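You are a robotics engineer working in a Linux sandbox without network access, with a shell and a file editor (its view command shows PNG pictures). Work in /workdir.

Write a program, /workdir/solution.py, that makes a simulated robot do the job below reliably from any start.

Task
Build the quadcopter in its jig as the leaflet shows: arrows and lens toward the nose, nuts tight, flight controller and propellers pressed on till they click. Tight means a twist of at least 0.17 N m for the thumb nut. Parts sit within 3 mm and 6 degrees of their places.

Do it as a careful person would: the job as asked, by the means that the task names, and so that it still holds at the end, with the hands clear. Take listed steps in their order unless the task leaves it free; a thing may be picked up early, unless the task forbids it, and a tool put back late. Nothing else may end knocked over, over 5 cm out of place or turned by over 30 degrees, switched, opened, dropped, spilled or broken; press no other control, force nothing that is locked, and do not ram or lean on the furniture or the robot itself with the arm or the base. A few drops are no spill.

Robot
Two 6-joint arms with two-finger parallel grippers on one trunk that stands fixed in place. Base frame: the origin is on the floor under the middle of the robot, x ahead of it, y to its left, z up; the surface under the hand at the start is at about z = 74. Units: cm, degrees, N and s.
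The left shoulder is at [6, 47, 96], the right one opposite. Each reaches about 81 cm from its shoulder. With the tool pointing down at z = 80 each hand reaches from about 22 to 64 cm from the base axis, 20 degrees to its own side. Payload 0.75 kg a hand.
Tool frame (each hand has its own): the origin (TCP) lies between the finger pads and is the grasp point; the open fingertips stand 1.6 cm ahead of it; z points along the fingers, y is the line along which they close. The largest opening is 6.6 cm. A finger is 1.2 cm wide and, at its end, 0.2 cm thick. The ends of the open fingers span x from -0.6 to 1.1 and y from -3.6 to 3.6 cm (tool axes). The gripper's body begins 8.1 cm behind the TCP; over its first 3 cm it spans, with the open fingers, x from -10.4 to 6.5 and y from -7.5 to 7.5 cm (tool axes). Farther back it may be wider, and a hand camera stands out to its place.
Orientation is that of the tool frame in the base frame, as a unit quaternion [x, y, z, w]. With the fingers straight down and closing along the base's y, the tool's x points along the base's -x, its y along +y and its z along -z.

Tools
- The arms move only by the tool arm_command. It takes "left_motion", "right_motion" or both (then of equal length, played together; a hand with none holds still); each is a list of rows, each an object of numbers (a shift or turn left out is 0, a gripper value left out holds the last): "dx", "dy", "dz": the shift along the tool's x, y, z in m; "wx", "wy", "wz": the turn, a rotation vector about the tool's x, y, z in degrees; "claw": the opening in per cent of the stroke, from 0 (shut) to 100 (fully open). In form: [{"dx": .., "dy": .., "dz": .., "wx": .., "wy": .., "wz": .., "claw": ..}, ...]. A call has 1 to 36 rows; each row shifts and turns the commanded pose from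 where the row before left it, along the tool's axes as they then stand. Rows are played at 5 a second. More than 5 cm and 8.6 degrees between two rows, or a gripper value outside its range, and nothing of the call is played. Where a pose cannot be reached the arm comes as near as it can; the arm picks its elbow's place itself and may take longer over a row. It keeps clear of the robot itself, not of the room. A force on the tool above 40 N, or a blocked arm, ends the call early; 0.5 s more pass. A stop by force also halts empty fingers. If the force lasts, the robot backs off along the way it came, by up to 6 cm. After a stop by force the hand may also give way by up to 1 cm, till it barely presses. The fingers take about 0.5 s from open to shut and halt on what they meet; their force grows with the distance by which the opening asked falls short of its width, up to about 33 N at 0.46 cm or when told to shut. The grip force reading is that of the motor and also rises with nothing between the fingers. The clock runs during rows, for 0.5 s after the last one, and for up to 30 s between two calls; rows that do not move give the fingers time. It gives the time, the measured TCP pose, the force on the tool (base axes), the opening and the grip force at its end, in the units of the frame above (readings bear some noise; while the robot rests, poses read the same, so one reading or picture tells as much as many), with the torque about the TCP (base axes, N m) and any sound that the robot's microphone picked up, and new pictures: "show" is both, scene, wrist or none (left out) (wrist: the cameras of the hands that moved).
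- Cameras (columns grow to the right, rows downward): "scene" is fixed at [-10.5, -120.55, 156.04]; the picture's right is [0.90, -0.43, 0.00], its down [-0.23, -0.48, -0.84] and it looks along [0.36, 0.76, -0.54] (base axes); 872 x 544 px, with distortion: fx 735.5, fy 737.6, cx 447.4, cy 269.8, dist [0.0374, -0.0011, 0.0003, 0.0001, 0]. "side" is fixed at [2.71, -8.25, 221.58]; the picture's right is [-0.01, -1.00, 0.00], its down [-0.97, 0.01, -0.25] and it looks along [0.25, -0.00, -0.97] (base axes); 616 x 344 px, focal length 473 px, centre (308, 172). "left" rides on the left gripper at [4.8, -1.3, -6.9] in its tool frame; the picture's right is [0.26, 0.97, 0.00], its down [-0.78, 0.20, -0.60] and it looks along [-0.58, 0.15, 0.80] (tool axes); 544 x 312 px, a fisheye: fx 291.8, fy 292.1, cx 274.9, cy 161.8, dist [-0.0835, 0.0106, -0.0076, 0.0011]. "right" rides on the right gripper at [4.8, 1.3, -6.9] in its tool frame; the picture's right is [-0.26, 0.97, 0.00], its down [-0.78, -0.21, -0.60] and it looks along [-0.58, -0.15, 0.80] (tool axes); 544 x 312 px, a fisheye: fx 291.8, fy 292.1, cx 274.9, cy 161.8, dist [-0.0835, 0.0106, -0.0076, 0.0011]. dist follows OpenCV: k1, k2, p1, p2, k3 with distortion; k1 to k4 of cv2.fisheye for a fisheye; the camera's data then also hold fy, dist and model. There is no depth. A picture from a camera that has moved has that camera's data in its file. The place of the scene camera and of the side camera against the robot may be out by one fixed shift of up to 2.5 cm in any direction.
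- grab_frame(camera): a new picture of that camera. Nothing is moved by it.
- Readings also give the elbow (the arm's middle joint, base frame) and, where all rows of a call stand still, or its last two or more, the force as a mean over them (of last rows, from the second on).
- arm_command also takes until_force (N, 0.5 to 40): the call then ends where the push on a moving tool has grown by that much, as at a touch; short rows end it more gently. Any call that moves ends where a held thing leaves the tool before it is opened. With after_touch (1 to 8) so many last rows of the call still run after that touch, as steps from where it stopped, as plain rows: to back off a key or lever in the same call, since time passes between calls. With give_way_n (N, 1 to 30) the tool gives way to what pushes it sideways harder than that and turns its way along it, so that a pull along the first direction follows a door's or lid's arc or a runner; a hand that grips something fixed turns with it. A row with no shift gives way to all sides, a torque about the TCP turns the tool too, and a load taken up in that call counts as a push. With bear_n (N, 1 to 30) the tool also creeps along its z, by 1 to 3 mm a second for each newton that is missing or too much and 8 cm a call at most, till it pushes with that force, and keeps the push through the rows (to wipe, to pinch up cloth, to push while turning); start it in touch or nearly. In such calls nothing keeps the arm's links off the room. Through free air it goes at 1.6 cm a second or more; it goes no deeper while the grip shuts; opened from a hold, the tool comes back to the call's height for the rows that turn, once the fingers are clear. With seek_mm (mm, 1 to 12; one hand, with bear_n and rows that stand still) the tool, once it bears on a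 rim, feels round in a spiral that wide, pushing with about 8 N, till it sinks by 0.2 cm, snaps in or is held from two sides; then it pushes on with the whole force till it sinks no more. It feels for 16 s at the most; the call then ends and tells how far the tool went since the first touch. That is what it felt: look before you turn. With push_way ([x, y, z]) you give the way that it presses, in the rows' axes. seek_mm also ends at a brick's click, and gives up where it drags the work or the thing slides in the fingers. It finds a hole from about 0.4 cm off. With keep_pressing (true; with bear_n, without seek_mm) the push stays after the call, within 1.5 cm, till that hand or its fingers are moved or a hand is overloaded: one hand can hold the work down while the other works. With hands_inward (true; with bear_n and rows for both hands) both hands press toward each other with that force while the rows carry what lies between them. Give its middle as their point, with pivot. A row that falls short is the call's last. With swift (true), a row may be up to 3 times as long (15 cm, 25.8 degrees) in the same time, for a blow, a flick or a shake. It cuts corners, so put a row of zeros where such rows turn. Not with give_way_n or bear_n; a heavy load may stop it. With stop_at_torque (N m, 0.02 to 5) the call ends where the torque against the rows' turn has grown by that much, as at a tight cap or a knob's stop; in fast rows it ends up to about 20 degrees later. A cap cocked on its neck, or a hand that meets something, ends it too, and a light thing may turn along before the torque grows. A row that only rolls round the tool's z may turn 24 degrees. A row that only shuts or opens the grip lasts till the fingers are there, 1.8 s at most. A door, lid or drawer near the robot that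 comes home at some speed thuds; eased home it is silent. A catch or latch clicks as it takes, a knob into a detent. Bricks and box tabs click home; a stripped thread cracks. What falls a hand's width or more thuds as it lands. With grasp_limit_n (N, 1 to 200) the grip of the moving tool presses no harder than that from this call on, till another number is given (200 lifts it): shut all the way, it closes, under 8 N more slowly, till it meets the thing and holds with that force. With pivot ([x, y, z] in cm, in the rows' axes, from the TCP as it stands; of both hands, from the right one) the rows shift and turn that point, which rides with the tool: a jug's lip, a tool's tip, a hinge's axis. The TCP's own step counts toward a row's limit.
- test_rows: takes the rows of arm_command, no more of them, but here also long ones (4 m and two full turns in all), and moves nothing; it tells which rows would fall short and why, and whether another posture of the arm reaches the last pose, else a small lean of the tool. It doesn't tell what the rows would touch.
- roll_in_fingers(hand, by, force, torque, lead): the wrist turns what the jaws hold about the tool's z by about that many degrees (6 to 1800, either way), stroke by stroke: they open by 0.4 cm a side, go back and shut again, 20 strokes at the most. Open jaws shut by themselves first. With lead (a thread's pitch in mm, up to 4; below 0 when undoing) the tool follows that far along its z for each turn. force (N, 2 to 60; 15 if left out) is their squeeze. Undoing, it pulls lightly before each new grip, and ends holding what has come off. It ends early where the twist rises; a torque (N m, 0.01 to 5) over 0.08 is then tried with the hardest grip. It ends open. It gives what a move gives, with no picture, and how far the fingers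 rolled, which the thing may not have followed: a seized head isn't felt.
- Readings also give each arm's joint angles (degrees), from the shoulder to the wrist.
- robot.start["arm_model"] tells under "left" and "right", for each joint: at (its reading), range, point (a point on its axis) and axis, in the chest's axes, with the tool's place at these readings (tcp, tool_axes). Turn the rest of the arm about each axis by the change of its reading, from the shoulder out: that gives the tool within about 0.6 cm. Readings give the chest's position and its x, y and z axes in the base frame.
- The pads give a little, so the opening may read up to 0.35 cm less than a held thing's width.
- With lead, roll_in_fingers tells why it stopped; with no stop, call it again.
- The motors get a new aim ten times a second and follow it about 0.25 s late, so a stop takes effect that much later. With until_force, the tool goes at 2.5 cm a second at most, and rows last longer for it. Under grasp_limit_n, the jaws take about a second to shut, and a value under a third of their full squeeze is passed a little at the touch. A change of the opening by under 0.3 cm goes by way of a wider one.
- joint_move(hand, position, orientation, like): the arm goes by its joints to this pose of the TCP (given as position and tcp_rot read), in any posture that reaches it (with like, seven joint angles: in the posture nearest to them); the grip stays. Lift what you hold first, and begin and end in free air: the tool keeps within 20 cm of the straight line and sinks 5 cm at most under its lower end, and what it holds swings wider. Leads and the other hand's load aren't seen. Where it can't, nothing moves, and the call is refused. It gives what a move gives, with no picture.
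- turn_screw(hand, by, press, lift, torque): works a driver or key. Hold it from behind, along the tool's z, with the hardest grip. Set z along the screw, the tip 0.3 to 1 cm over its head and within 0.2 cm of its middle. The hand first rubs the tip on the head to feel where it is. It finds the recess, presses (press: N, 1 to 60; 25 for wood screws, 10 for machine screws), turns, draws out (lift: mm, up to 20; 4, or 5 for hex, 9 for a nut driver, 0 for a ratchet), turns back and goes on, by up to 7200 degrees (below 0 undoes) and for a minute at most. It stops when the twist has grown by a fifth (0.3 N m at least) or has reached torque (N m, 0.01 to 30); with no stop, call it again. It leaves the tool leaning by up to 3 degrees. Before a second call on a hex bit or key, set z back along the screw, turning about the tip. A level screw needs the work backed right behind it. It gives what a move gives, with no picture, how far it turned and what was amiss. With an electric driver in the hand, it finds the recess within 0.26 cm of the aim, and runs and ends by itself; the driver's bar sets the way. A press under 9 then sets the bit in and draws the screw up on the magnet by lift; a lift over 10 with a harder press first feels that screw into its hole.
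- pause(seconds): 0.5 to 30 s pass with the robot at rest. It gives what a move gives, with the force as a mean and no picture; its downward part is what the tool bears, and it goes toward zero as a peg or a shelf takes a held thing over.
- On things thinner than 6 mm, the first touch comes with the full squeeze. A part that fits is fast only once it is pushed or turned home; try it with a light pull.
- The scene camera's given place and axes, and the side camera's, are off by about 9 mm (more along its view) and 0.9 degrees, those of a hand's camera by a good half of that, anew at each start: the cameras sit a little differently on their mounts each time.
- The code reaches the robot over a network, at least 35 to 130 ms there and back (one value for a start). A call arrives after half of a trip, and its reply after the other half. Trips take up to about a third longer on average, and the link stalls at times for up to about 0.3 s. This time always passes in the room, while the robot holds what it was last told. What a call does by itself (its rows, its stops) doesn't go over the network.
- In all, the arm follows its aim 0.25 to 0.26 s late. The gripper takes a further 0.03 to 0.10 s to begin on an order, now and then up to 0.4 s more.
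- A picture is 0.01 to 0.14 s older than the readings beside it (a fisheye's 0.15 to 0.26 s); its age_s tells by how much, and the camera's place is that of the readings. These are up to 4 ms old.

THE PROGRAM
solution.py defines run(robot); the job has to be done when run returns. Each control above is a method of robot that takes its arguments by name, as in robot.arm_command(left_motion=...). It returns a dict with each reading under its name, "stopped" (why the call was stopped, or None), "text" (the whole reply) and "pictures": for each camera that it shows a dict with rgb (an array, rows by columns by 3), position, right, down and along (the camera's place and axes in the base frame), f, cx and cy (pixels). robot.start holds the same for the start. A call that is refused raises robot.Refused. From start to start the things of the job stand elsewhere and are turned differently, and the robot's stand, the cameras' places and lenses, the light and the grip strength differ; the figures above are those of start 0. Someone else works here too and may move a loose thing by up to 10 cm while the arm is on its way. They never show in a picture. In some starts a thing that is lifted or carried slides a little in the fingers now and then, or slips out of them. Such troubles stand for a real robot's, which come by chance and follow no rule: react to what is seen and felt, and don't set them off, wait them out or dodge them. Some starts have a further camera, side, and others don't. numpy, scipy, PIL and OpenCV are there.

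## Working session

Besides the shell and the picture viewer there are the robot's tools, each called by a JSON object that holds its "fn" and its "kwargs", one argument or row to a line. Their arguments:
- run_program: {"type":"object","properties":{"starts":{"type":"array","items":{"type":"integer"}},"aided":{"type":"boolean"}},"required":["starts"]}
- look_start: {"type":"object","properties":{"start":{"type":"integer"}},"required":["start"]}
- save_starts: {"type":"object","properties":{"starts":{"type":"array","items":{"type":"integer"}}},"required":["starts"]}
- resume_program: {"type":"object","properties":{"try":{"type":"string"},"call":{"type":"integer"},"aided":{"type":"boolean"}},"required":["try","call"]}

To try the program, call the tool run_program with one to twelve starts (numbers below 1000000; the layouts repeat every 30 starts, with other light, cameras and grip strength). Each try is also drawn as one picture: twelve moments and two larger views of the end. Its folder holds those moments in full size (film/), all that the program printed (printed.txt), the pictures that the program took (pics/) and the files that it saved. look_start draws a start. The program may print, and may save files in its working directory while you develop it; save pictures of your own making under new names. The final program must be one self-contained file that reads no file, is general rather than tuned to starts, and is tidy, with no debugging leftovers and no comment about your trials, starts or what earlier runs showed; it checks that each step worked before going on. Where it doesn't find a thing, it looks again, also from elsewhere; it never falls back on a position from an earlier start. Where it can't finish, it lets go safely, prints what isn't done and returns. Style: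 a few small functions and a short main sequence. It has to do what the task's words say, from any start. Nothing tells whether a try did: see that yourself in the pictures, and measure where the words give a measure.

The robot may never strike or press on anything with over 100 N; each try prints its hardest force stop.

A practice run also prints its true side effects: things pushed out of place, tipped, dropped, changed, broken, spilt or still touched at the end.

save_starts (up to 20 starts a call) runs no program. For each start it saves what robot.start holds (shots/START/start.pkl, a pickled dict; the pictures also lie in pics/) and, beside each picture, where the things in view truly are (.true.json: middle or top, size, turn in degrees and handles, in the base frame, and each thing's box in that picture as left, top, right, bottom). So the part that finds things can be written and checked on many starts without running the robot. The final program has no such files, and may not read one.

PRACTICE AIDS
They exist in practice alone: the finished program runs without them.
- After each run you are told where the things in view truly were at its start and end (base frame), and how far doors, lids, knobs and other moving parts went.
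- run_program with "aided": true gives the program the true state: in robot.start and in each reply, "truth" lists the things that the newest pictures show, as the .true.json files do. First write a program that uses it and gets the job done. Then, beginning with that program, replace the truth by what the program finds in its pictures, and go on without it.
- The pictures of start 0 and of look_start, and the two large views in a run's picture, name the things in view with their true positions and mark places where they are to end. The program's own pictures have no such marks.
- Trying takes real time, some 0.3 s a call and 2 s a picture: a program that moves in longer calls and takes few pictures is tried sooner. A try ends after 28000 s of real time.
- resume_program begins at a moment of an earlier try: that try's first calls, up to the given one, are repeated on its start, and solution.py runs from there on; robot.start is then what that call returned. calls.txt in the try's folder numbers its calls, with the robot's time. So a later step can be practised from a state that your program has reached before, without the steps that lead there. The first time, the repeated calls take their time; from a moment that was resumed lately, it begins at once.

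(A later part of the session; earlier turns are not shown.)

```bash
cd /workdir; cat src/k_job.py src/i_grips.py
```

```text
# ---------------------------------------------------------------- the job

MOST_MOVES, MOST_SETBACKS = 80, 11


def taking(bench, grips, thing, coming=(), usable=True):
    return Holding(grips, [(0, thing.T)], 3, [*bench.bodies(thing), *coming], usable)


def seating(bench, grips, seat):
    return Holding(grips, seat.goals(bench.jig.T), seat.entry + 1.5, bench.bodies(*loose(bench)), [grip.fine for grip in grips])


def relay(bench, thing, seats, coming=()):
    """Moves a part to a free spot from which it can go straight to one of some seats; tells whether there is one.

    A toppled part that can't be stood up as it lies is first laid another way round.
    """
    grips = grips_of(bench, thing.kind, TILTS + STEEP_TILTS * int(thing.toppled))
    bodies = [*bench.bodies(thing), *coming]
    source, spots = taking(bench, grips, thing), free_spots(bench, thing, bodies)

    def plans():
        for seat in (seat for seat in seats if seat.name == thing.name):
            yield plan_relay(source, seating(bench, grips, seat), spots, bodies)
        if thing.toppled and spots:
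            yield plan_relay(source, Holding(grips, spots[::11], 4, bodies), free_spots(bench, thing, bodies, True)[::5], bodies)

    for cost, grip, spot in plans():
        if cost < np.inf:
            print('  relay', thing.name, thing.T[:2, 3].round(1), round(cost, 1), grip.hand.side, round(tilt_of(thing.T @ grip.tool)), to_vector(spot).round(1))  #D
            pick(bench, thing, grip)
            set_down(bench, grip.hand, spot)
            return True
    return False


def bring_out(bench):
    """Moves a part that the growing quadcopter would cover or hem in; tells whether there was one."""
    coming = [(MODELS[seat.name], bench.jig.T @ seat.T) for seat in SEATS]
    for thing in (thing for thing in loose(bench) if thing.kind != 'arm'):
        grips = grips_of(bench, thing.kind)
        now, later = taking(bench, grips, thing).cheapest(), taking(bench, grips, thing, coming).cheapest()
        if (later > max(now + 1, 5) or covered(*thing.body, coming)) and relay(bench, thing, SEATS, coming):
            return True
    return False


def in_the_way(bench, thing, grip, goal):
    """The loose parts that a part at its goal would cover, or that it or the hand on it would meet."""
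    points = np.r_[move(goal, surface(thing.model, 0.7)), move(goal @ grip.tool, gripper_points(grip.width + 1))]
    return [other for other in loose(bench) if other is not thing
            and (clearance(points, [other.body], 1, 0) < 0.5 or covered(*other.body, [(thing.model, goal)]))]


def finish_begun(bench, seats):
    """Fastens a part that a mishap has left on its seat; tells whether there was one."""
    for seat in seats:
        goal = bench.jig.T @ seat.T
        for thing in loose(bench, seat.name):
            on_seat = norm((thing.T - lifted(goal, THREAD / 2))[:3, 3]) < 0.6 and tilt_of(thing.T) < 6
            if on_seat and thing.kind == 'nut':
                screw_down(bench, thing, seat, goal)
                return True
            if on_seat and seat.carrier and (len(seat.turns) > 1 or abs(yaw_of(inv(goal) @ thing.T)) < 6):
                note_done(bench, thing, seat, goal @ flat(0, 0, 0, yaw_of(inv(goal) @ thing.T)))
                thing.doubted = True
                return True
    return False


def advance(bench, seats):
    """Makes the next move toward filling some seats."""
    if finish_begun(bench, seats) or (not bench.filled and bring_out(bench)):
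        return
    grips, plans = grips_of(bench, seats[0].name.split()[-1]), []
    for name in dict.fromkeys(seat.name for seat in seats if loose(bench, seat.name)):
        things, own = loose(bench, name), [seat for seat in seats if seat.name == name]
        cost, i, j, grip, goal = plan_direct([taking(bench, grips, thing, usable=not thing.toppled) for thing in things],
                                             [seating(bench, grips, seat) for seat in own])
        plans.append((cost, things[i], own[j], grip, goal))
    if not plans:
        bench.setbacks += 2
        raise Mishap(f'no {seats[0].name} is to be seen')
    cost, thing, seat, grip, goal = min(plans, key=lambda plan: plan[0])
    if cost == np.inf:
        if not any(relay(bench, thing, seats) for thing in loose(bench) if thing.name in {seat.name for seat in seats}):
            raise Mishap(f'no way was found to bring a {seat.name} to its place')
        return
    if any(relay(bench, other, SEATS, [(thing.model, goal)]) for other in in_the_way(bench, thing, grip, goal)):
        return
    print('  mount', thing.name, thing.T[:2, 3].round(1), round(cost, 1), grip.hand.side, round(tilt_of(grip.tool)), to_vector(inv(bench.jig.T) @ goal).round(1))  #D
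    pick(bench, thing, grip)
    mount(bench, grip.hand, seat, goal)


def doubted_seats(bench):
    """The seats whose parts may have popped loose: those near where a pop was heard, or else all that click."""
    clicked = [thing for seat, thing in bench.filled.items() if seat.carrier]
    for hand in bench.hands:
        while hand.pops:
            place = hand.pops.pop()
            for thing in [thing for thing in clicked if norm(thing.T[:2, 3] - place) < 3] or clicked:
                thing.doubted = True
    return [seat for seat, thing in bench.filled.items() if thing.doubted]


def press_again(bench, seat):
    """Presses a part onto its carrier once more. If it doesn't click, it was still fast."""
    thing = bench.filled[seat]
    goal, grips = thing.T, grips_of(bench, thing.kind)
    options = taking(bench, grips, thing, usable=[grip.fine for grip in grips])
    if options.cheapest() == np.inf:
        print(f'A pop was heard, but the {thing.name} is out of reach and was not pressed again.')
        thing.doubted = False
        return
    grip = grips[options.least.argmin()]
    print('  again', thing.name, grip.hand.side, round(tilt_of(grip.tool))); NOTES.append('again')  #D
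    grasp(bench, thing, grip)
    grip.hand.clicked = False
    press_home(grip.hand, load_pose(grip.hand), (0.4, 0.8, 1.2))
    thing.doubted = False
    let_go(bench, grip.hand, thing)
    check_seat(bench, grip.hand, thing, seat, goal)


def put_aside(bench, hand):
    """Sets the load down on the handiest free spot, or else where it came from."""
    thing = hand.load
    draw_up(bench, hand)
    bodies = bench.bodies(thing)
    spots = Holding([Grip(hand, inv(hand.held), hand.width)], [*free_spots(bench, thing, bodies), (20, thing.source)], 4, bodies)
    set_down(bench, hand, spots.poses[spots.costs.argmin()] if spots.cheapest() < np.inf else thing.source)


def free_hands(bench):
    """Leaves both hands empty and above the work."""
    for hand in bench.hands:
        if hand.load:
            put_aside(bench, hand)
        elif hand.T[2, 3] < TABLE + 11:
            hand.relax()
            hand.fingers(hand.opening + 0.7)
            hand.line(lifted(hand.T, 5))


def find_again(bench, thing):
    """Looks for a lost part round its last place and on the open seats."""
    away = norm(cell_centres() - thing.middle[:2], axis=2)
    views, yaws = [], len(KINDS[thing.kind].yaws)
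    guesses = [Thing(thing.name, T) for T in [thing.T] + [
        lifted(goal, THREAD / 2) for seat in SEATS if seat.name == thing.name and seat not in bench.filled
        for _, goal in seat.goals(bench.jig.T)[:min(yaws, 12)]]]
    guesses[0].doubt = np.diag(np.square([0.4, 0.4, 0.4, 5, 5, 6]))
    scan(bench, (away < 11) & (cell_centres()[..., 0] > 24), views, 1.8)
    find(bench, views, away < 17, guesses)


def open_seats(bench):
    """The empty seats of the leaflet's first unfinished step."""
    return next((seats for step in STEPS if (seats := [seat for seat in step if seat not in bench.filled])), [])


def recover(bench):
    """Gets ready to go on after a mishap."""
    free_hands(bench)
    while bench.lost:
        find_again(bench, bench.lost[-1])
        bench.lost.pop()
    needed = {seat.name for seat in open_seats(bench)}
    if bench.things and (bench.setbacks % 4 == 0 or needed & set(missing(bench, PARTS))):
        survey(bench)


def note_mishap(bench, mishap):
    print('Trying again:', mishap)
    if isinstance(mishap, Lost) and mishap.thing in bench.things:
        bench.things.remove(mishap.thing)
        bench.filled = {seat: thing for seat, thing in bench.filled.items() if thing is not mishap.thing}
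        bench.lost.append(mishap.thing)
    bench.setbacks += 1
    checkpoint(bench, f'MISHAP {mishap}')  #D
    if not isinstance(mishap, Mishap): traceback.print_exc(file=TRACE)  #D


def build(bench):
    """Fills the seats in the leaflet's order, and gets over mishaps on the way."""
    troubled = False
    for _ in range(MOST_MOVES):
        try:
            if troubled:
                recover(bench)
            troubled = False
            if not bench.things:
                survey(bench, learn_arms(bench))
            checkpoint(bench, f'ready {len(bench.filled)}')  #D
            if seats := doubted_seats(bench):
                press_again(bench, seats[0])
            elif seats := open_seats(bench):
                advance(bench, seats)
            else:
                return
        except bench.troubles as mishap:
            note_mishap(bench, mishap)
            troubled = True
            if bench.setbacks > MOST_SETBACKS:
                return


def withdraw(bench):
    for _ in range(3):
        try:
            free_hands(bench)
            for hand in sorted(bench.hands, key=lambda hand: hand.parked):
                bench.park(hand)
            return
        except bench.troubles as mishap:
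            print('Trying again:', mishap)


def run(robot):
    bench = Bench(robot)
    try:
        build(bench)
    finally:
        withdraw(bench)
    undone = [seat.name for seat in SEATS if seat not in bench.filled or seat in doubted_seats(bench)]
    print('Not done: ' + ', '.join(undone) if undone else 'The quadcopter is built.')


# ---------------------------------------------------------------- choosing a grip

class Hold:
    """Where the fingers may take a part: between which heights, how wide it is there, and from which sides.

    Only a fine hold will do for mounting it.
    """

    def __init__(self, tip, top, width, azimuths, x=0.0, slides=(0,), leans=(0,), cost=0.0, fine=True):
        self.tip, self.top, self.width, self.x, self.cost, self.fine = tip, top, width, x, cost, fine
        self.azimuths, self.leans, self.slides = azimuths, leans, slides

    def tool(self, azimuth, tilt, lean, slide):
        """The tool's pose in the part's frame."""
        R = rot('x', lean) @ rot('y', 180 - tilt)
        lowest = min((R @ (x, y, FINGERTIP))[2] for x in (-0.08, 0.88) for y in (-self.width / 2, self.width / 2))
        pad = R @ (PAD_MIDDLE, 0, FINGERTIP - (self.top - self.tip) / 2)
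        return flat(self.x, 0, 0, azimuth) @ pose((slide - pad[0], -pad[1], self.tip - lowest), R)


FINGERTIP, PAD_MIDDLE = 1.65, 0.28
ALL_ROUND, ACROSS, ASKEW = range(0, 360, 15), (0, 180), (15, -15, 28, -28, 165, -165, 152, -152)
LEANS = (9, -9, 16, -16, 23, -23)
TILTS = (0, 7, -7, 13, -13, 19, -19, 24, -24, 29, -29, 34, -34, 39, -39, 43, 46)
STEEP_TILTS = tuple(way * tilt for way in (1, -1) for tilt in (47, 52, 60, 75, 90, 105, 120))
ON_TABLE = dict(arm=pose((0, 0, 0.3), rot('y', -6.75)))
HOLDS = dict(
    arm=[Hold(0.05, 0.5, 1.4, ACROSS, x=0.3), Hold(0.05, 0.5, 1.4, ACROSS, x=-1.1, cost=2),
         Hold(0.7, 2.27, 2.74, ALL_ROUND, x=MOTOR, fine=False)],
    board=[Hold(0.38, 1.15, 3.7, ACROSS, slides=(0, 0.9, -0.9)), Hold(0.38, 1.15, 3.7, (90, 270), cost=2)],
    controller=[Hold(0.25, 1.2, 3.6, (0, 90, 180, 270), slides=(0, 0.8, -0.8))],
    camera=[Hold(1.45, 2.8, 2.36, ACROSS), Hold(1.2, 2.8, 2.36, ACROSS, leans=LEANS, cost=3, fine=False)],
    spacer=[Hold(1.55, 2.6, 1.28, ALL_ROUND)],
    plate=[Hold(0.38, 1.17, 2.48, ALL_ROUND)],
    nut=[Hold(0.42, 1.6, 2.16, ALL_ROUND)],
    propeller=[Hold(0.45, 1.49, 1.6, ACROSS), Hold(1.0, 1.49, 1.6, ACROSS, cost=4, fine=False),
               Hold(0.35, 1.49, 1.6, ACROSS, leans=LEANS, cost=3, fine=False),
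               Hold(0.35, 1.49, 1.6, ASKEW, leans=(0, 12, -12, 23, -23), cost=6, fine=False),
               Hold(0.35, 1.49, 1.6, (42, -42, 138, -138), leans=(12, -12, 23, -23), cost=16, fine=False)])


class Grip:
    """A hand's hold on a part; tool is the tool's pose in the part's frame."""

    def __init__(self, hand, tool, width, cost=0.0, fine=False):
        self.hand, self.tool, self.width, self.cost, self.fine = hand, tool, width, cost, fine


def grips_of(bench, kind, tilts=TILTS):
    """All grips on a kind of part. After a setback chance has a say in their cost, so that another one is tried."""
    return [Grip(hand, hold.tool(azimuth, tilt, lean, slide), hold.width,
                 hold.cost + abs(tilt) / 6 + abs(lean) / 3 + abs(slide) + bench.random.uniform(0, 3 * bench.setbacks), hold.fine)
            for hand in bench.hands for hold in HOLDS[kind]
            for azimuth, tilt, lean, slide in itertools.product(hold.azimuths, tilts, hold.leans, hold.slides)]


def finger_room(tool, width, bodies):
    """The room beside a part of this width for each finger; 0 where the hand doesn't fit."""
    if clearance(move(tool, BODY), bodies, 1.0) < 0.9:
        return 0.0
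    for gap in (1.0, 0.7, 0.45, 0.25):
        points = [move(lifted(tool, 0.15 + up), gripper_points(width + 2 * way)[:len(FINGERS)] + (shift, 0, 0))
                  for up, way, shift in ((0, gap, gap / 3), (0, gap, -gap / 3), (0, 0, 0), (1, gap, 0))]
        if clearance(np.concatenate(points), bodies, 0.3) > 0.02:
            return gap
    return 0.0


class Holding:
    """What each grip costs with a part at each of some poses, given as (cost, pose), and lifted off them."""

    def __init__(self, grips, places, lift, bodies, usable=True):
        self.grips, self.poses, self.bodies = grips, np.array([T for _, T in places]), bodies
        self.costs, self.checked, self.rooms = np.full((len(places), len(grips)), np.inf), set(), {}
        for hand in {grip.hand for grip in grips}:
            own = np.flatnonzero(np.array([grip.hand is hand for grip in grips]) & usable)
            for batch in np.array_split(own, len(own) * len(places) // 30000 + 1) if len(own) else ():
                tools = self.poses[:, None] @ np.array([grips[k].tool for k in batch])
                upward, widths = tools[..., 2, :], np.array([grips[k].width for k in batch])
                tips = upward @ (0.4, 0, FINGERTIP, 1) - abs(upward[..., 0]) * 0.48 - abs(upward[..., 1]) * (widths / 2 + 0.25)
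                strain = np.maximum(hand.strain(tools), hand.strain(lifted(tools, lift)))
                self.costs[:, batch] = np.where((upward[..., 2] < -0.55) & (tips > TABLE - 0.15), strain, np.inf)
        self.costs += np.array([cost for cost, _ in places])[:, None] + [grip.cost / 2 for grip in grips]

    @property
    def least(self):
        return self.costs.min(0)

    def cheapest(self):
        while not self.final(self.least.argmin()):
            pass
        return self.least.min()

    def final(self, k, place=None):
        """Whether a grip's cost allows for the room around the part yet; from now on it does."""
        place = self.costs[:, k].argmin() if place is None else place
        if (place, k) in self.checked:
            return True
        tool, width = self.poses[place] @ self.grips[k].tool, self.grips[k].width
        key = width, (tool + 1e-6).round(2).tobytes()
        if key not in self.rooms:
            self.rooms[key] = finger_room(tool, width, self.bodies)
        self.costs[place, k] += 3 * (1 - self.rooms[key]) ** 2 if self.rooms[key] else np.inf
        self.checked.add((place, k))
        return False


def plan_direct(sources, targets):
    """The cheapest way from one of the sources to one of the targets: cost, both their numbers, grip and goal."""
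    while True:
        starts, ends = (np.array([holding.least for holding in holdings]) for holdings in (sources, targets))
        totals = starts.min(0) + ends.min(0)
        k = totals.argmin()
        i, j = starts[:, k].argmin(), ends[:, k].argmin()
        if totals[k] == np.inf or (sources[i].final(k) and targets[j].final(k)):
            return totals[k], i, j, sources[i].grips[k], targets[j].poses[targets[j].costs[:, k].argmin()]


def plan_relay(source, target, spots, bodies):
    """The cheapest spot to set a part down on for a new grip: cost, the first grip and that spot."""
    legs = []
    for end in (source, target):
        usable = np.flatnonzero(end.least < np.inf)
        if not len(usable) or not spots:
            return np.inf, None, None
        legs.append((end, usable, Holding([end.grips[k] for k in usable], spots, 4, bodies)))
    while True:
        costs = [middle.costs + end.least[usable] for end, usable, middle in legs]
        totals = costs[0].min(1) + costs[1].min(1)
        spot = totals.argmin()
        chosen = [cost[spot].argmin() for cost in costs]
        if totals[spot] == np.inf or all(end.final(usable[k]) and middle.final(k, spot) for (end, usable, middle), k in zip(legs, chosen)):
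            return totals[spot], legs[0][2].grips[chosen[0]], spots[spot][1]


def free_spots(bench, thing, bodies, as_it_lies=False):
    """Poses on the bare table or the jig's board with room for a part, as (cost, pose)."""
    ground = np.max([plan_of(*body)[0] for body in bodies], axis=0)
    inside = cv2.erode(bench.bare.astype(np.uint8), np.ones((9, 9))) > 0
    rest = resting(thing.model, thing.T[:3, :3]) if as_it_lies else ON_TABLE.get(thing.kind, np.eye(4))
    outline, spots = move(rest, surface(thing.model, 0.6)), []
    for level in (0, BOARD):
        room = cv2.distanceTransform((inside & (abs(ground - level) < 0.02)).astype(np.uint8), cv2.DIST_L2, 3) * CELL
        places = cell_centres()[::10, ::10][room[::10, ::10] > 1.2]
        places = places[norm(places - bench.jig.T[:2, 3], axis=1) < 38]
        for yaw in range(0, 360, 15 if as_it_lies or len(KINDS[thing.kind].yaws) > 1 else 60):
            least = room[cells_of(places[:, None] + (outline @ rot('z', yaw).T)[:, :2])].min(1)
            spots += [(0.3 * max(3 - near, 0) ** 2 + level + norm(place - bench.jig.T[:2, 3]) / 40,
                       flat(*place, TABLE + level, yaw) @ rest) for place, near in zip(places, least) if near > 0.7]
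    return spots


# ---------------------------------------------------------------- the places of the parts

class Seat:
    """A part's place in the jig. The part meets its guide at entry above that, and is led travel down it."""

    def __init__(self, name, x, y, z, yaw=0, entry=None, travel=None, turns=(0,), carrier=None):
        self.name, self.T, self.turns, self.carrier = name, flat(x, y, z, yaw), turns, carrier
        self.entry = entry or POST_TOP - z
        self.travel = travel or self.entry

    def goals(self, jig):
        unlike_leaflet = 9 if 'propeller' in self.name else 0
        return [(unlike_leaflet * (turn % 180 > 0), jig @ self.T @ flat(0, 0, 0, turn)) for turn in self.turns]


# In the leaflet's order. A part that sits on a carrier clicks onto it.
STEPS = [
    [Seat('silver arm' if a == b else 'orange arm', POST * a, POST * b, DECK, np.degrees(np.arctan2(b, a))) for a, b in CORNERS],
    [Seat('power board', 0, 0, DECK + 0.5)],
    [Seat('flight controller', 0, 0, DECK + 1.65, entry=0.4, carrier='board')],
    [Seat('camera', -5.215, 0, DECK, entry=1.0)],
    [Seat('spacer', POST * a, POST * b, DECK + 0.75, travel=2.6, turns=ALL_ROUND) for a, b in CORNERS],
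    [Seat('top plate', 0, 0, DECK + 3.35, turns=(0, 90, 180, 270))],
    [Seat('nut', POST * a, POST * b, DECK + 3.6, travel=0.24, turns=ALL_ROUND) for a, b in CORNERS],
    [Seat('white propeller' if a == b else 'orange propeller', 9 * a, 9 * b, DECK + 2.48, -45 * a * b, entry=0.93,
          turns=ALL_ROUND, carrier='arm') for a, b in CORNERS]]
SEATS = [seat for step in STEPS for seat in step]
```

```bash
cd /workdir; cat src/e_arm.py src/f_space.py
```

```text
# ---------------------------------------------------------------- the arms

SHOULDERS = {'left': np.array([6.0, 47, 96]), 'right': np.array([6.0, -47, 96])}
READING_SIGNS = {'left': np.array([-1, 1, 1, -1, 1, -1]), 'right': np.ones(6)}
LIMITS = np.array([[-110, -60, 30, -130, 10, -170], [110, 69, 160, 130, 120, 170]])
# An arm's errors: the joints' offsets, their give under weight and the camera's mount.
ERROR_DOUBT = np.r_[[4.0] * 6, 0, [0.3] * 4, 0, [0.5] * 6] + 1e-3
SAG = np.array([0, -1.42, -1.1, -1.0, -1.0, 0])
FRICTION, LOADED_FRICTION = np.array([0.27, 0.1, 0.15, 0.1, 0.12, 0.22]), np.array([0, 0.78, 0.45, 0, 0, 0])
OPEN = 6.6


def chain(side, q):
    """The tool's pose, and a point and the axis of each joint."""
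    turret = rot('z', q[0])
    upper = turret @ rot('y', q[1])
    fore = upper @ rot('y', q[2] - 90)
    rolled = fore @ rot('x', q[3])
    hand = rolled @ rot('y', q[4])
    shoulder = SHOULDERS[side]
    elbow = shoulder + upper @ (6, 0, 30)
    wrist = elbow + 30 * fore[:, 0]
    return (pose(wrist + 20 * hand[:, 0], hand @ rot('x', q[5]) @ rot('y', 90)),
            np.array([shoulder, shoulder, elbow, wrist, wrist, wrist]),
            np.array([turret[:, 2], turret[:, 1], turret[:, 1], fore[:, 0], rolled[:, 1], hand[:, 0]]))


def forward(side, q):
    return chain(side, q)[0]


def backward(side, T):
    """The joint angles for one pose of the tool or for many; nan beyond reach."""
    x, y, z = wrist = np.moveaxis(T[..., :3, 3] - 20 * T[..., :3, 2] - SHOULDERS[side], -1, 0)
    reach, upper, crank = norm(wrist, axis=0), np.hypot(6, 30), np.degrees(np.arctan2(6, 30))
    reach = np.where((reach > 5) & (reach < upper + 30), reach, np.nan)
    turn = np.degrees(np.arctan2(y, x))
    lean = np.degrees(np.arctan2(np.hypot(x, y), z) - np.arccos((upper ** 2 + reach ** 2 - 900) / (2 * upper * reach))) - crank
    bend = np.degrees(np.arccos((reach ** 2 - upper ** 2 - 900) / (60 * upper))) + crank
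    M = np.moveaxis(rot('y', 90 - lean - bend) @ rot('z', -turn) @ T[..., :3, :3] @ rot('y', -90), (-2, -1), (0, 1))
    hand = np.degrees([np.arctan2(M[1, 0], -M[2, 0]), np.arccos(np.clip(M[0, 0], -1, 1)), np.arctan2(M[0, 1], M[0, 2])])
    return np.stack([turn, lean, bend, *hand], -1)


def jacobian(side, q, point):
    """How a point of the tool shifts and turns with each degree of each joint, in base axes."""
    _, origins, axes = chain(side, q)
    return np.r_[np.radians(np.cross(axes, point - origins).T), axes.T]


def levers(side, q):
    """The lever that the hand's weight has on each joint; about 1 for the outstretched arm."""
    return -jacobian(side, q, move(forward(side, q), (0, 0, -10)))[2]


def true_joints(side, raw, errors):
    return raw + errors[:6] + errors[6:12] * levers(side, raw)


class Hand:
    """One arm. raw is what its motors read, aim what they were told and q where the joints truly are."""

    def __init__(self, robot, side):
        self.robot, self.side = robot, side
        self.errors, self.sightings, self.heading, self.gain = np.zeros(18), [], np.zeros(6), 1.0
        self.parked, self.load, self.held, self.width, self.clicked, self.pops = False, None, None, 0, False, []
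        self.read(robot.start)
        self.aim = self.raw
        self.mount = inv(forward(side, self.raw)) @ View(robot.start['pictures'][side]).T

    def read(self, reply):
        side = self.side
        raw = np.delete(reply[f'{side}_joint angles'], 2) * READING_SIGNS[side]
        told, T = pose(reply[f'{side}_position'], Rotation.from_quat(reply[f'{side}_tcp_rot']).as_matrix()), forward(side, raw)
        miss = np.r_[told[:3, 3] - T[:3, 3], to_vector(told @ inv(T))[3:]]
        weight = np.array([8, 8, 8, 1, 1, 1])
        J = jacobian(side, raw, T[:3, 3]) * weight[:, None]
        self.raw = raw + np.linalg.solve(J.T @ J + np.eye(6), J.T @ (miss * weight))
        self.opening, self.reply = reply[f'{side}_width'], reply
        self.hear(str(reply.get('heard')), told[:2, 3])

    def hear(self, sounds, place):
        """Notes a click, and where the hand was when something that had clicked popped loose."""
        if sounds not in ('None', ''): print('    HEARD', sounds); NOTES.extend(['pop'] * ('pop' in sounds))  #D
        if 'snap' in sounds or 'click' in sounds:
            self.clicked, self.pops = True, [pop for pop in self.pops if norm(pop - place) > 2]
        if 'pop' in sounds:
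            self.pops.append(place)

    @property
    def q(self):
        return true_joints(self.side, self.raw, self.errors)

    @property
    def T(self):
        return self.pose(self.q)

    @property
    def camera(self):
        """The camera's pose in the tool's frame."""
        return self.mount @ from_vector(self.errors[12:])

    def pose(self, q):
        return forward(self.side, q)

    def camera_at(self, raw):
        return self.pose(true_joints(self.side, raw, self.errors)) @ self.camera

    def to_raw(self, q):
        return q - self.errors[:6] - self.errors[6:12] * levers(self.side, q - self.errors[:6])

    def margins(self, T):
        """How far each joint is from its limits with the tool at these poses."""
        q = backward(self.side, T)
        low, high = LIMITS[0] + np.maximum(self.errors[:6], 0), LIMITS[1] + np.minimum(self.errors[:6], 0)
        return np.nan_to_num(np.minimum(q - low, high - q), nan=-1)

    def reach(self, T):
        return backward(self.side, T) if self.margins(T).min() > 0 else None

    def strain(self, T):
        """How awkward these poses of the tool are; inf beyond reach."""
        margins = self.margins(T)
        return np.where(margins.min(-1) > 0, 4 * (np.maximum(1 - margins / (10, 5, 12, 10, 20, 8), 0) ** 2).sum(-1), np.inf)

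    def lead(self, q, heading):
        """How far the aim must lie ahead of joints that move this way, against weight and friction."""
        lever = levers(self.side, q)
        return SAG * lever + heading * (FRICTION + LOADED_FRICTION * abs(lever))

    def send(self, tool, **arguments):
        """Makes a call, and raises a mishap if it was cut short or the load has gone."""
        self.read(getattr(self.robot, tool)(**arguments))
        trouble = self.reply['stopped'] or ''
        if trouble:
            self.aim = self.raw + self.lead(self.q, 0)
        if self.load and (self.opening < self.width - 0.5 or 'left the tool' in trouble):
            thing, self.load = self.load, None
            thing.T = self.T @ self.held
            raise Lost(thing, 'slipped out')
        if trouble:
            raise Mishap(trouble)

    def play(self, aims, opening=None, rest=0, **options):
        """Leads the motors through some aims, in rows as long as the robot allows."""
        poses, start, turn = [forward(self.side, self.aim)], self.aim, 20 if options.get('swift') else 8
        for aim in aims:
            length = to_vector(inv(poses[-1]) @ forward(self.side, aim))
            count = int(max(norm(length[:3]) / 4.5, norm(length[3:]) / turn, (abs(aim - start) / (8, 8, 8, 8, 8, turn)).max())) + 1
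            while True:
                part = [forward(self.side, q) for q in np.linspace(start, aim, count + 1)]
                steps = np.array([to_vector(inv(a) @ b) for a, b in itertools.pairwise(part)])
                if norm(steps[:, :3], axis=1).max() < 4.9 and norm(steps[:, 3:], axis=1).max() < turn + 0.5:
                    break
                count += 1
            poses, start = poses + part[1:], aim
        poses += poses[-1:] * max(rest, len(poses) == 1)
        steps = [to_vector(inv(a) @ b) / (100, 100, 100, 1, 1, 1) for a, b in itertools.pairwise(poses)]
        rows = [dict(zip(('dx', 'dy', 'dz', 'wx', 'wy', 'wz'), step.round(7).tolist())) for step in steps]
        if opening is not None:
            rows[0]['claw'] = float(np.clip(100 * opening / OPEN, 0, 100))
        self.aim = start
        for first in range(0, len(rows), 36):
            self.send('arm_command', **{f'{self.side}_motion': rows[first:first + 36]}, **options)

    def follow(self, path, **options):
        """Moves the true joints along a path."""
        aims, last = [], self.q
        for q in path:
            self.heading = np.where(abs(q - last) > 0.02, np.sign(q - last), self.heading)
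            aims.append(self.to_raw(q) + self.lead(q, self.heading))
            last = q
        self.play(aims, **options)

    def line(self, goal, step=1.0, **options):
        """Moves the tool straight to a pose, by about one step a row."""
        start = self.T
        way = to_vector(inv(start) @ goal)
        count = int(max(norm(way[:3]), norm(way[3:]) / 4) / step) + 1
        path = backward(self.side, np.array([blend(start, goal, (k + 1) / count) for k in range(count)]))
        self.follow(path[np.isfinite(path).all(1)], **options)

    def fingers(self, opening, **options):
        self.play([], opening=opening, rest=2, **options)

    def jump(self, aim):
        """Gives the motors an aim outright, which is more exact than rows that add up to it."""
        T, before, self.aim = forward(self.side, aim), self.aim, aim
        try:
            self.send('joint_move', hand=self.side, position=T[:3, 3].tolist(),
                      orientation=Rotation.from_matrix(T[:3, :3]).as_quat().tolist(),
                      like=np.insert(aim * READING_SIGNS[self.side], 2, 0).tolist())
        except self.robot.Refused:
            NOTES.append('refused')  #D
            self.aim = before
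            self.play([aim])

    def step(self, goal, steady=False):
        """A short exact move of the tool; when steady, the arm doesn't swing sideways."""
        q = backward(self.side, goal)
        if not np.isfinite(q).all():
            raise Mishap('a pose is out of reach')
        self.heading = np.sign(q - self.q) * (abs(q - self.q) > 0.03)
        self.heading[0] *= not steady
        self.jump(self.to_raw(q) + self.lead(q, self.heading))

    def close_in(self, goal, tolerance=0.13):
        """Comes down on a pose, and again with a better aim for as long as the tool ends off it."""
        bias = np.zeros(3)
        for _ in range(4):
            self.step(pose((0, 0, 0.9) - bias) @ goal)
            self.step(pose(-bias) @ goal)
            miss = (self.T - goal)[:3, 3]
            print('    miss', (10 * miss).round(1))  #D
            if abs(miss).max() < tolerance:
                return
            bias = np.clip(bias + 0.6 * miss, -0.3, 0.3)
        if norm(miss) > 0.45:
            raise Mishap('something is in the way of the fingers')

    def relax(self):
        """Takes back whatever push the arm has, without moving it."""
        self.jump(self.raw + self.lead(self.q, 0))

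    def look(self):
        self.play([], rest=1, show='wrist')
        view = View(self.reply['pictures'][self.side], self.gain)
        view.raw, view.opening, self.gain = self.raw, self.opening, view.gain
        return self.locate(view)

    def locate(self, view):
        """Gives one of this hand's pictures its pose and the fingers' mask, by all that is known of the arm now."""
        view.T = self.camera_at(view.raw)
        view.hide(fingers_model(round(view.opening, 1)), inv(self.camera), 3 if self.errors.any() else 14)
        return view


# ---------------------------------------------------------------- keeping clear

@lru_cache(maxsize=64)
def surface(model, spacing):
    """Points spread over a model's faces."""
    points = []
    for solid in model.solids:
        for corners in solid.points[solid.faces]:
            n = int(norm(corners - np.roll(corners, 1, 0), axis=1).max() / spacing * 2) + 1
            points.append(np.array([(i, j, n - i - j) for i in range(n + 1) for j in range(n + 1 - i)]) @ corners / n)
    points = np.concatenate(points)
    return points[np.unique(np.rint(points / spacing), axis=0, return_index=True)[1]]


GRIPPER = Model(box(-2.6, 3.1, -7.5, 7.5, -10.5, -7.8, 'black'), box(-10.5, -2, -3.1, 3.1, -14, -9.5, 'black'),
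                box(-3.5, 3.5, -3.5, 3.5, -23, -10.5, 'black'),
                Solid([(x, y, z) for x, z in ((3, -7.6), (5.2, -6.2), (6.7, -7.5), (5.5, -9.5)) for y in (-2.6, 2.6)], 'black'))
TRUNK_EDGE = np.array([18, 88])  # x and z
BODY = surface(GRIPPER, 1.1)
FINGERS = np.r_[surface(Model(*fingers_model(0.02).solids[::2]), 0.35), surface(Model(*fingers_model(0.02).solids[1::2]), 0.7)]


def gripper_points(opening):
    return np.r_[FINGERS + np.sign(FINGERS[:, 1:2]) * (0, opening / 2, 0), BODY]


def clearance(points, bodies, enough=3.0, floor=TABLE):
    """The least distance of some points from the table, the robot's trunk and some bodies."""
    least = min(enough, points[:, 2].min() - floor, (points[:, ::2] - TRUNK_EDGE).max(1).min())
    for model, T in bodies:
        local = move(inv(T), points)
        local = local[((local > model.low - least) & (local < model.high + least)).all(1)] if least > 0 else local[:0]
        for solid, centre, radius in zip(model.solids, model.centres, model.radii) if len(local) else ():
            near = local[norm(local - centre, axis=1) < radius + least]
            if len(near):
                least = min(least, (near @ solid.planes[:, :3].T + solid.planes[:, 3]).max(1).min())
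    return least


def raised(hand, q, height):
    """The posture with the tool higher up and drawn in as far as that needs."""
    T = lifted(forward(hand.side, q), height)
    inward = unit((SHOULDERS[hand.side] - T[:3, 3]) * (1, 1, 0))
    postures = (backward(hand.side, pose(inward * way) @ T) for way in (0, height / 3, height))
    return next((p for p in postures if p[2] > min(q[2], 30) - 1 and p[4] > 5), q - (0, height, 0, 0, 0, 0))


def route(hand, goal, bodies, points):
    """Postures that lead to the goal with as much room as its two ends leave."""
    def room(q):
        return clearance(move(hand.pose(q), points), bodies)

    def worst(path):
        steps = [np.linspace(a, b, int(abs(b - a).max() / 2.5) + 3)[1:-1] for a, b in itertools.pairwise(path)]
        return min(room(q) - min(3.0, *(near + 0.2 * norm(q - end) for end, near in ends)) for q in np.concatenate(steps))

    ends, tried = [(q, room(q)) for q in (hand.q, goal)], []
    for up, down in ((0, 0), (4, 0), (0, 4), (4, 4), (8, 8), (14, 14), (22, 22)):
        path = [hand.q] + [raised(hand, q, height) for q, height in ((hand.q, up), (goal, down)) if height] + [goal]
        tried.append((worst(path), path[1:]))
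        if tried[-1][0] > -0.3:
            break
    return max(tried, key=lambda item: item[0])[1]


def viewpoints(hand, point, distances, leans=(0, 20, 40), swings=(0,), rolls=range(-180, 180, 30)):
    """Postures in which the camera sees a point past the fingers, with their distance and lean."""
    sight = inv(pose(hand.camera[:3, 3], rot('y', -22)))
    bearing = np.degrees(np.arctan2(*(np.asarray(point) - SHOULDERS[hand.side])[1::-1]))
    for distance, lean, swing, roll in itertools.product(distances, leans, swings, rolls):
        R = rot('z', bearing + swing) @ rot('y', 180 - lean) @ rot('z', roll)
        q = hand.reach(pose(point - distance * R[:, 2], R) @ sight)
        if q is not None:
            yield q, distance, lean
```

```bash
cd /workdir; cat src/g_survey.py src/h_parts.py
```

```text
# ---------------------------------------------------------------- learning the arms' errors and the table

UNEXPLORED = (Model(box(20, 95, -75, 75, 0, 7, 'table'),
                    Solid([(x, y, z) for x, z in ((60, 0), (70, 30), (95, 30), (95, 0)) for y in (-45, 45)], 'white')),
              flat(0, 0, TABLE))


class Kind:
    """How things of one kind lie about: their yaws, the doubt in their pose, and by which turns they may topple."""

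    def __init__(self, yaws, doubt=(0.3, 0.3, 0.15, 1, 1, 6), rest=np.eye(4), foot=(0, 0, 0), step=1, falls=()):
        self.yaws, self.doubt, self.rest, self.foot, self.step, self.falls = yaws, doubt, rest, foot, step, falls


ANY_YAW, SQUARE = range(0, 360, 8), range(-16, 17, 2)
FIXED, ROUND = (0.3, 0.3, 0.02, 0.1, 0.1, 3), (0.3, 0.3, 0.15, 1, 1, 0.01)
KINDS = dict(
    jig=Kind(SQUARE), leaflet=Kind(SQUARE, FIXED, step=3), rack=Kind(SQUARE, FIXED, step=2), rail=Kind(SQUARE, FIXED, step=2),
    arm=Kind(range(0, 360, 4), (0.3, 0.3, 0.6, 6, 4, 3), pose((0, 0, 0.6), rot('y', -4.5)), (MOTOR, 0, 0),
             falls=rot('y', -4) @ rot('x', [92, -92])),
    propeller=Kind(range(0, 180, 4), (0.3, 0.3, 0.15, 3, 4, 3), step=2),
    board=Kind(ANY_YAW), controller=Kind(ANY_YAW), plate=Kind(range(0, 90, 6)),
    camera=Kind(ANY_YAW, (0.3, 0.3, 0.15, 1, 1, 12), falls=rot('y', [90])),
    spacer=Kind([0], ROUND, falls=rot('y', [90])), nut=Kind([0], ROUND, falls=rot('y', [48, 90])))


class Thing:
    def __init__(self, name, T):
        self.name, self.model, self.T, self.source = name, MODELS[name], T, T
        self.doubted = False
        self.kind, self.fixed, self.mounted = name.split()[-1], name in ('jig', 'leaflet', 'rack', 'rail'), name == 'jig'
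        self.reset_doubt()

    def reset_doubt(self):
        self.doubt = np.diag(np.maximum(KINDS[self.kind].doubt, self.toppled * np.array([0.3, 0.3, 0.3, 6, 6, 0])) ** 2)

    @property
    def toppled(self):
        return self.T[2, 2] < 0.9

    @property
    def body(self):
        return self.model, self.T

    @property
    def middle(self):
        return move(self.T, (self.model.low + self.model.high) / 2)


class Bench:
    """The two hands and all that is known to be on the table. filled tells what is in each seat."""

    def __init__(self, robot):
        self.hands = [Hand(robot, side) for side in ('left', 'right')]
        self.jig, self.things, self.filled, self.bare = None, [], {}, np.zeros(CELLS, bool)
        self.lost, self.setbacks, self.random = [], 0, np.random.default_rng(0)
        self.troubles = Mishap, robot.Refused, ValueError, ArithmeticError

    def bodies(self, *without):
        return [thing.body for thing in self.things if thing not in without] or [UNEXPLORED]

    def go(self, hand, goal, opening=None):
        """Takes a hand to a posture, with the other one out of the way."""
        if goal is None:
            raise Mishap('a pose is out of reach')
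        other = self.hands[hand is self.hands[0]]
        if not other.parked:
            self.park(other)
        self.travel(hand, goal, opening)

    def travel(self, hand, goal, opening=None):
        points = gripper_points(OPEN if opening is not None else hand.opening)
        if hand.load:
            points = np.r_[points, move(hand.held, surface(hand.load.model, 0.7))]
        hand.follow(route(hand, goal, self.bodies(hand.load), points), opening=opening, swift=not hand.load)
        hand.jump(hand.aim)
        hand.parked = False

    def park(self, hand):
        self.travel(hand, np.array([35 if hand.side == 'left' else -35, -15, 110, 0, 70, 0.0]))
        hand.parked = True

    def clear_viewpoints(self, hand, point, *args, **options):
        points, bodies = gripper_points(OPEN), self.bodies()
        return [item for item in viewpoints(hand, point, *args, **options)
                if clearance(move(hand.pose(item[0]), points), bodies) > 2]

    def look_at(self, hand, point, distance):
        """A picture of a point from about this distance, as steep and as soon as can be had."""
        options = self.clear_viewpoints(hand, point, distance * np.array([1, 1.2, 1.5]), leans=(10, 25, 40, 50))
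        if options:
            costs = [abs(q - hand.q).max() / 8 + far + lean / 2 + 20 * (abs(q - hand.q).max() < 10) for q, far, lean in options]
            self.go(hand, options[np.argmin(costs + self.random.uniform(0, 5, len(costs)))][0], OPEN)
            return hand.look()


def calibrate(bench):
    """Finds the errors of both arms, and the jig's place, that explain all sightings of the jig."""
    def residuals(x):
        jig, found = inv(flat(x[0], x[1], TABLE, x[2])), []
        for hand, errors in zip(bench.hands, x[3:].reshape(2, -1) * ERROR_DOUBT):
            hand.errors = errors
            found += [weight @ to_vector(jig @ hand.camera_at(raw) @ seen) for raw, seen, weight in hand.sightings]
        return np.concatenate([x[3:], *found])

    start = np.r_[bench.jig.T[:2, 3], yaw_of(bench.jig.T), *(hand.errors / ERROR_DOUBT for hand in bench.hands)]
    x = least_squares(residuals, start, loss='soft_l1', f_scale=3, max_nfev=25, ftol=1e-4).x
    bench.jig.T = flat(x[0], x[1], TABLE, x[2])
    residuals(x)


def sight_jig(bench, hand, view):
    """Looks for the jig in a picture and, if it is there, notes how it lies to the camera."""
    def guesses():
        if bench.jig:
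            yield bench.jig.T
        for _, T in Mosaic([view]).search(MODELS['jig'], np.eye(4), range(-12, 13, 4), np.ones(CELLS), 2, step=3):
            yield T

    for T in guesses():
        for reach, spread in ((36, 2.5), (14, 1.0), (6, 0.5)):
            fit = Fit(view, [(MODELS['jig'], T)], T, spread * np.array([1, 1, 1, 2, 2, 2]), reach=reach)
            T = fit.T
        if fit.score > 0.45 and fit.count > 150:
            bench.jig = bench.jig or Thing('jig', T)
            doubt = 4 * fit.doubt + np.diag(np.array([0.03, 0.03, 0.03, 0.06, 0.06, 0.06]) ** 2)
            hand.sightings.append((view.raw, inv(view.T) @ T, np.linalg.cholesky(inv(doubt)).T))
            return True
    return False


def learn_arm(bench, hand):
    """Views the jig from many postures to learn where the hand truly is; gives the pictures."""
    views, way = [], np.sign(SHOULDERS[hand.side][1])
    for y in (0, -10, 10):
        middle = bench.jig.T[:3, 3] if bench.jig else np.array([48, 4 * way, TABLE])
        views.append(bench.look_at(hand, middle + (0, way * y, 0), 34))
        if views[-1] and sight_jig(bench, hand, views[-1]):
            break
    else:
        raise Mishap('the jig was not found')
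    calibrate(bench)
    options = bench.clear_viewpoints(hand, bench.jig.T[:3, 3], (22, 30, 42), (10, 30, 50), (-35, 0, 35), range(-150, 151, 60))
    postures, chosen = np.array([q for q, _, _ in options]), [hand.q]
    for _ in range(9):
        apart = norm((postures[:, None] - chosen) / (20, 15, 25, 30, 30, 130), axis=2).min(1)
        chosen.append(postures[apart.argmax()])
    for q in sorted(chosen[1:], key=lambda q: q[5] * np.sign(-hand.q[5] or 1)):
        bench.go(hand, q, OPEN)
        views.append(hand.look())
        if sight_jig(bench, hand, views[-1]):
            calibrate(bench)
    if len(hand.sightings) < 5:
        raise Mishap('the jig was not seen well enough')
    return [view for view in views if view]


def learn_arms(bench):
    views = [(hand, view) for hand in bench.hands for view in learn_arm(bench, hand)]
    return [hand.locate(view) for hand, view in views]


# ---------------------------------------------------------------- finding the parts

FIXTURES = ['leaflet', 'rack', 'rail']
PARTS = (['orange arm', 'silver arm', 'orange propeller', 'white propeller'] * 2 + ['spacer', 'nut'] * 4
         + ['power board', 'flight controller', 'camera', 'top plate'])
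VIEW_DOUBT, NUDGE = (np.diag(np.square(doubt)) for doubt in ((0.15, 0.15, 0.1, 0.2, 0.2, 0.3), (1, 1, 0.1, 0.2, 0.2, 0.3)))


def observe(thing, view, others, reach=10):
    """Corrects a thing's pose from a picture that shows it, with a wider search if it fits badly; gives the score."""
    fit = Fit(view, [thing.body], thing.T, thing.doubt + VIEW_DOUBT, others, reach, 2.0)
    if fit.score < 0.45 and reach > 10:
        wide = Fit(view, [thing.body], thing.T, thing.doubt + NUDGE, others, 2 * reach, 2.0)
        fit = wide if wide.score > max(fit.score + 0.15, 0.45) else fit
    if fit.score > 0.33 and fit.count > 20:
        thing.T, thing.doubt = flat(*fit.T[:2, 3], TABLE, yaw_of(fit.T)) if thing.fixed else fit.T, 3 * fit.doubt
    return fit.score


def confirm(thing, views, others):
    """Fits a thing to the pictures that show it best and tells how well they bear it out."""
    corners = move(thing.T, surface(thing.model, thing.model.radii.max() / 3))
    corners = corners[corners[:, 2] < corners[:, 2].min() + 8]

    def worth(view):
        way = view.T[:3, 3] - corners.mean(0)
        return view.sees(view.pixels(corners)).mean() ** 2 * unit(way)[2] / norm(way)

    best = [view for view in sorted(views, key=worth)[-4:] if worth(view) > 0.003][::-1]
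    scores = sorted(observe(thing, view, others) for view in best)
    return np.mean(scores[-2:]) if scores else 0.0


def resting(model, R):
    """The pose of a model that lies on the ground, turned this way."""
    return pose((0, 0, -(model.ends @ R[2]).min()), R)


def candidates(mosaic, name, allowed, count, toppled):
    """Places where the mosaic may show a thing of this name, as (score, thing)."""
    kind, model = KINDS[name.split()[-1]], MODELS[name]
    for rest, yaws in [(kind.rest, kind.yaws), *((resting(model, R), range(0, 360, 6)) for R in kind.falls if toppled)]:
        for score, T in mosaic.search(model, rest, yaws, allowed, count, kind.step):
            yield score, Thing(name, lifted(T, min(mosaic.ground[cells_of(move(T, kind.foot))], 1.3)))


def identify(bench, mosaic, views, names, allowed, guesses=()):
    """Finds the things named in some pictures, by the mosaic or among some guesses, and adds them to the bench."""
    names, taken, found = list(names), np.zeros(CELLS, bool), []
    options = [item for name in dict.fromkeys(names)
               for item in candidates(mosaic, name, allowed & (mosaic.ground < 1.5), 2 * names.count(name) + 1, bench.setbacks > 0)]
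    options += [(0.7, thing) for thing in guesses if thing.name in names]
    ranked = [(score * confirm(thing, views, bench.bodies()) ** 2 * (1 - 0.15 * thing.toppled), thing) for score, thing in options]
    for merit, thing in sorted(ranked, key=lambda item: -item[0]):
        area = plan_of(*thing.body)[1] >= 0
        known = any(other.name == thing.name and norm(other.middle - thing.middle) < 1.2 for other in bench.things)
        covered = (taken | (mosaic.ground > 1.5) & (thing not in guesses))[area]
        thing.merit = merit,  #D
        if merit > 0.1 and thing.name in names and not known and covered.sum() < 0.3 * len(covered):
            taken |= area
            names.remove(thing.name)
            found.append(thing)
        elif merit > 0.05 and thing.name in names and covered.sum() < 0.3 * len(covered):  #D
            print('    rejected', thing.name, round(merit, 2), thing.middle.round(1))  #D
    print('   found', [(t.name, round(float(t.merit[0]), 2), t.middle.round(1).tolist(), round(tilt_of(t.T))) for t in found], 'missing', names)  #D
    for thing in found:
        mosaic.explain(*thing.body)
    bench.things += found


def missing(bench, names):
    return list((Counter(names) - Counter(thing.name for thing in bench.things)).elements())


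def scan(bench, area, views, enough):
    """Adds pictures to some views till each place of an area has been seen well enough."""
    places = on_table(cell_centres()[::15, ::15][area[::15, ::15]])
    lack = np.full(len(places), float(enough)) - sum(sight(view, places)[1] for view in views)
    for hand in sorted(bench.hands, key=lambda hand: hand.parked):
        while len(todo := places[(lack > 0) & (places[:, 1] * np.sign(SHOULDERS[hand.side][1]) > -4)]):
            crowds = norm(todo[:, None] - todo, axis=2) < 12
            point = todo[crowds[(crowds.sum(1) - 0.4 * norm(todo - hand.T[:3, 3], axis=1)).argmax()]].mean(0)
            lack -= 0.4 * enough * (norm(places - point, axis=1) < max(8, norm(todo - point, axis=1).min() + 3))
            if view := bench.look_at(hand, point, 28):
                views.append(view)
                lack -= sight(view, places)[1]


def find(bench, views, area, guesses=()):
    """Looks in some pictures of an area for all that is missing."""
    mosaic = Mosaic(views)
    for thing in bench.things:
        mosaic.explain(*thing.body)
    if fixtures := missing(bench, FIXTURES):
        identify(bench, mosaic, views, fixtures, area)
    identify(bench, mosaic, views, missing(bench, PARTS), area, guesses)
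    bench.bare[area] = mosaic.bare()[area]


def loose(bench, name=None):
    return [thing for thing in bench.things if not (thing.fixed or thing.mounted) and name in (None, thing.name)]


def survey(bench, views=()):
    """Scans all that the hands can reach and finds the loose parts anew; scans again if some are missing."""
    places = cell_centres()
    beyond = np.minimum(*(norm(places - shoulder[:2], axis=2) for shoulder in SHOULDERS.values())) - 75
    beyond, views = np.max([beyond, 25 - places[..., 0], abs(places[..., 1]) - 64], axis=0), list(views)
    for enough in (0.9, 2.2):
        scan(bench, beyond < 0, views, enough)
        guesses = [Thing(thing.name, thing.T) for thing in loose(bench)]
        bench.things = [thing for thing in bench.things if thing.fixed or thing.mounted] or [bench.jig]
        find(bench, views, beyond < 6, guesses)
        if not missing(bench, PARTS):
            break
```

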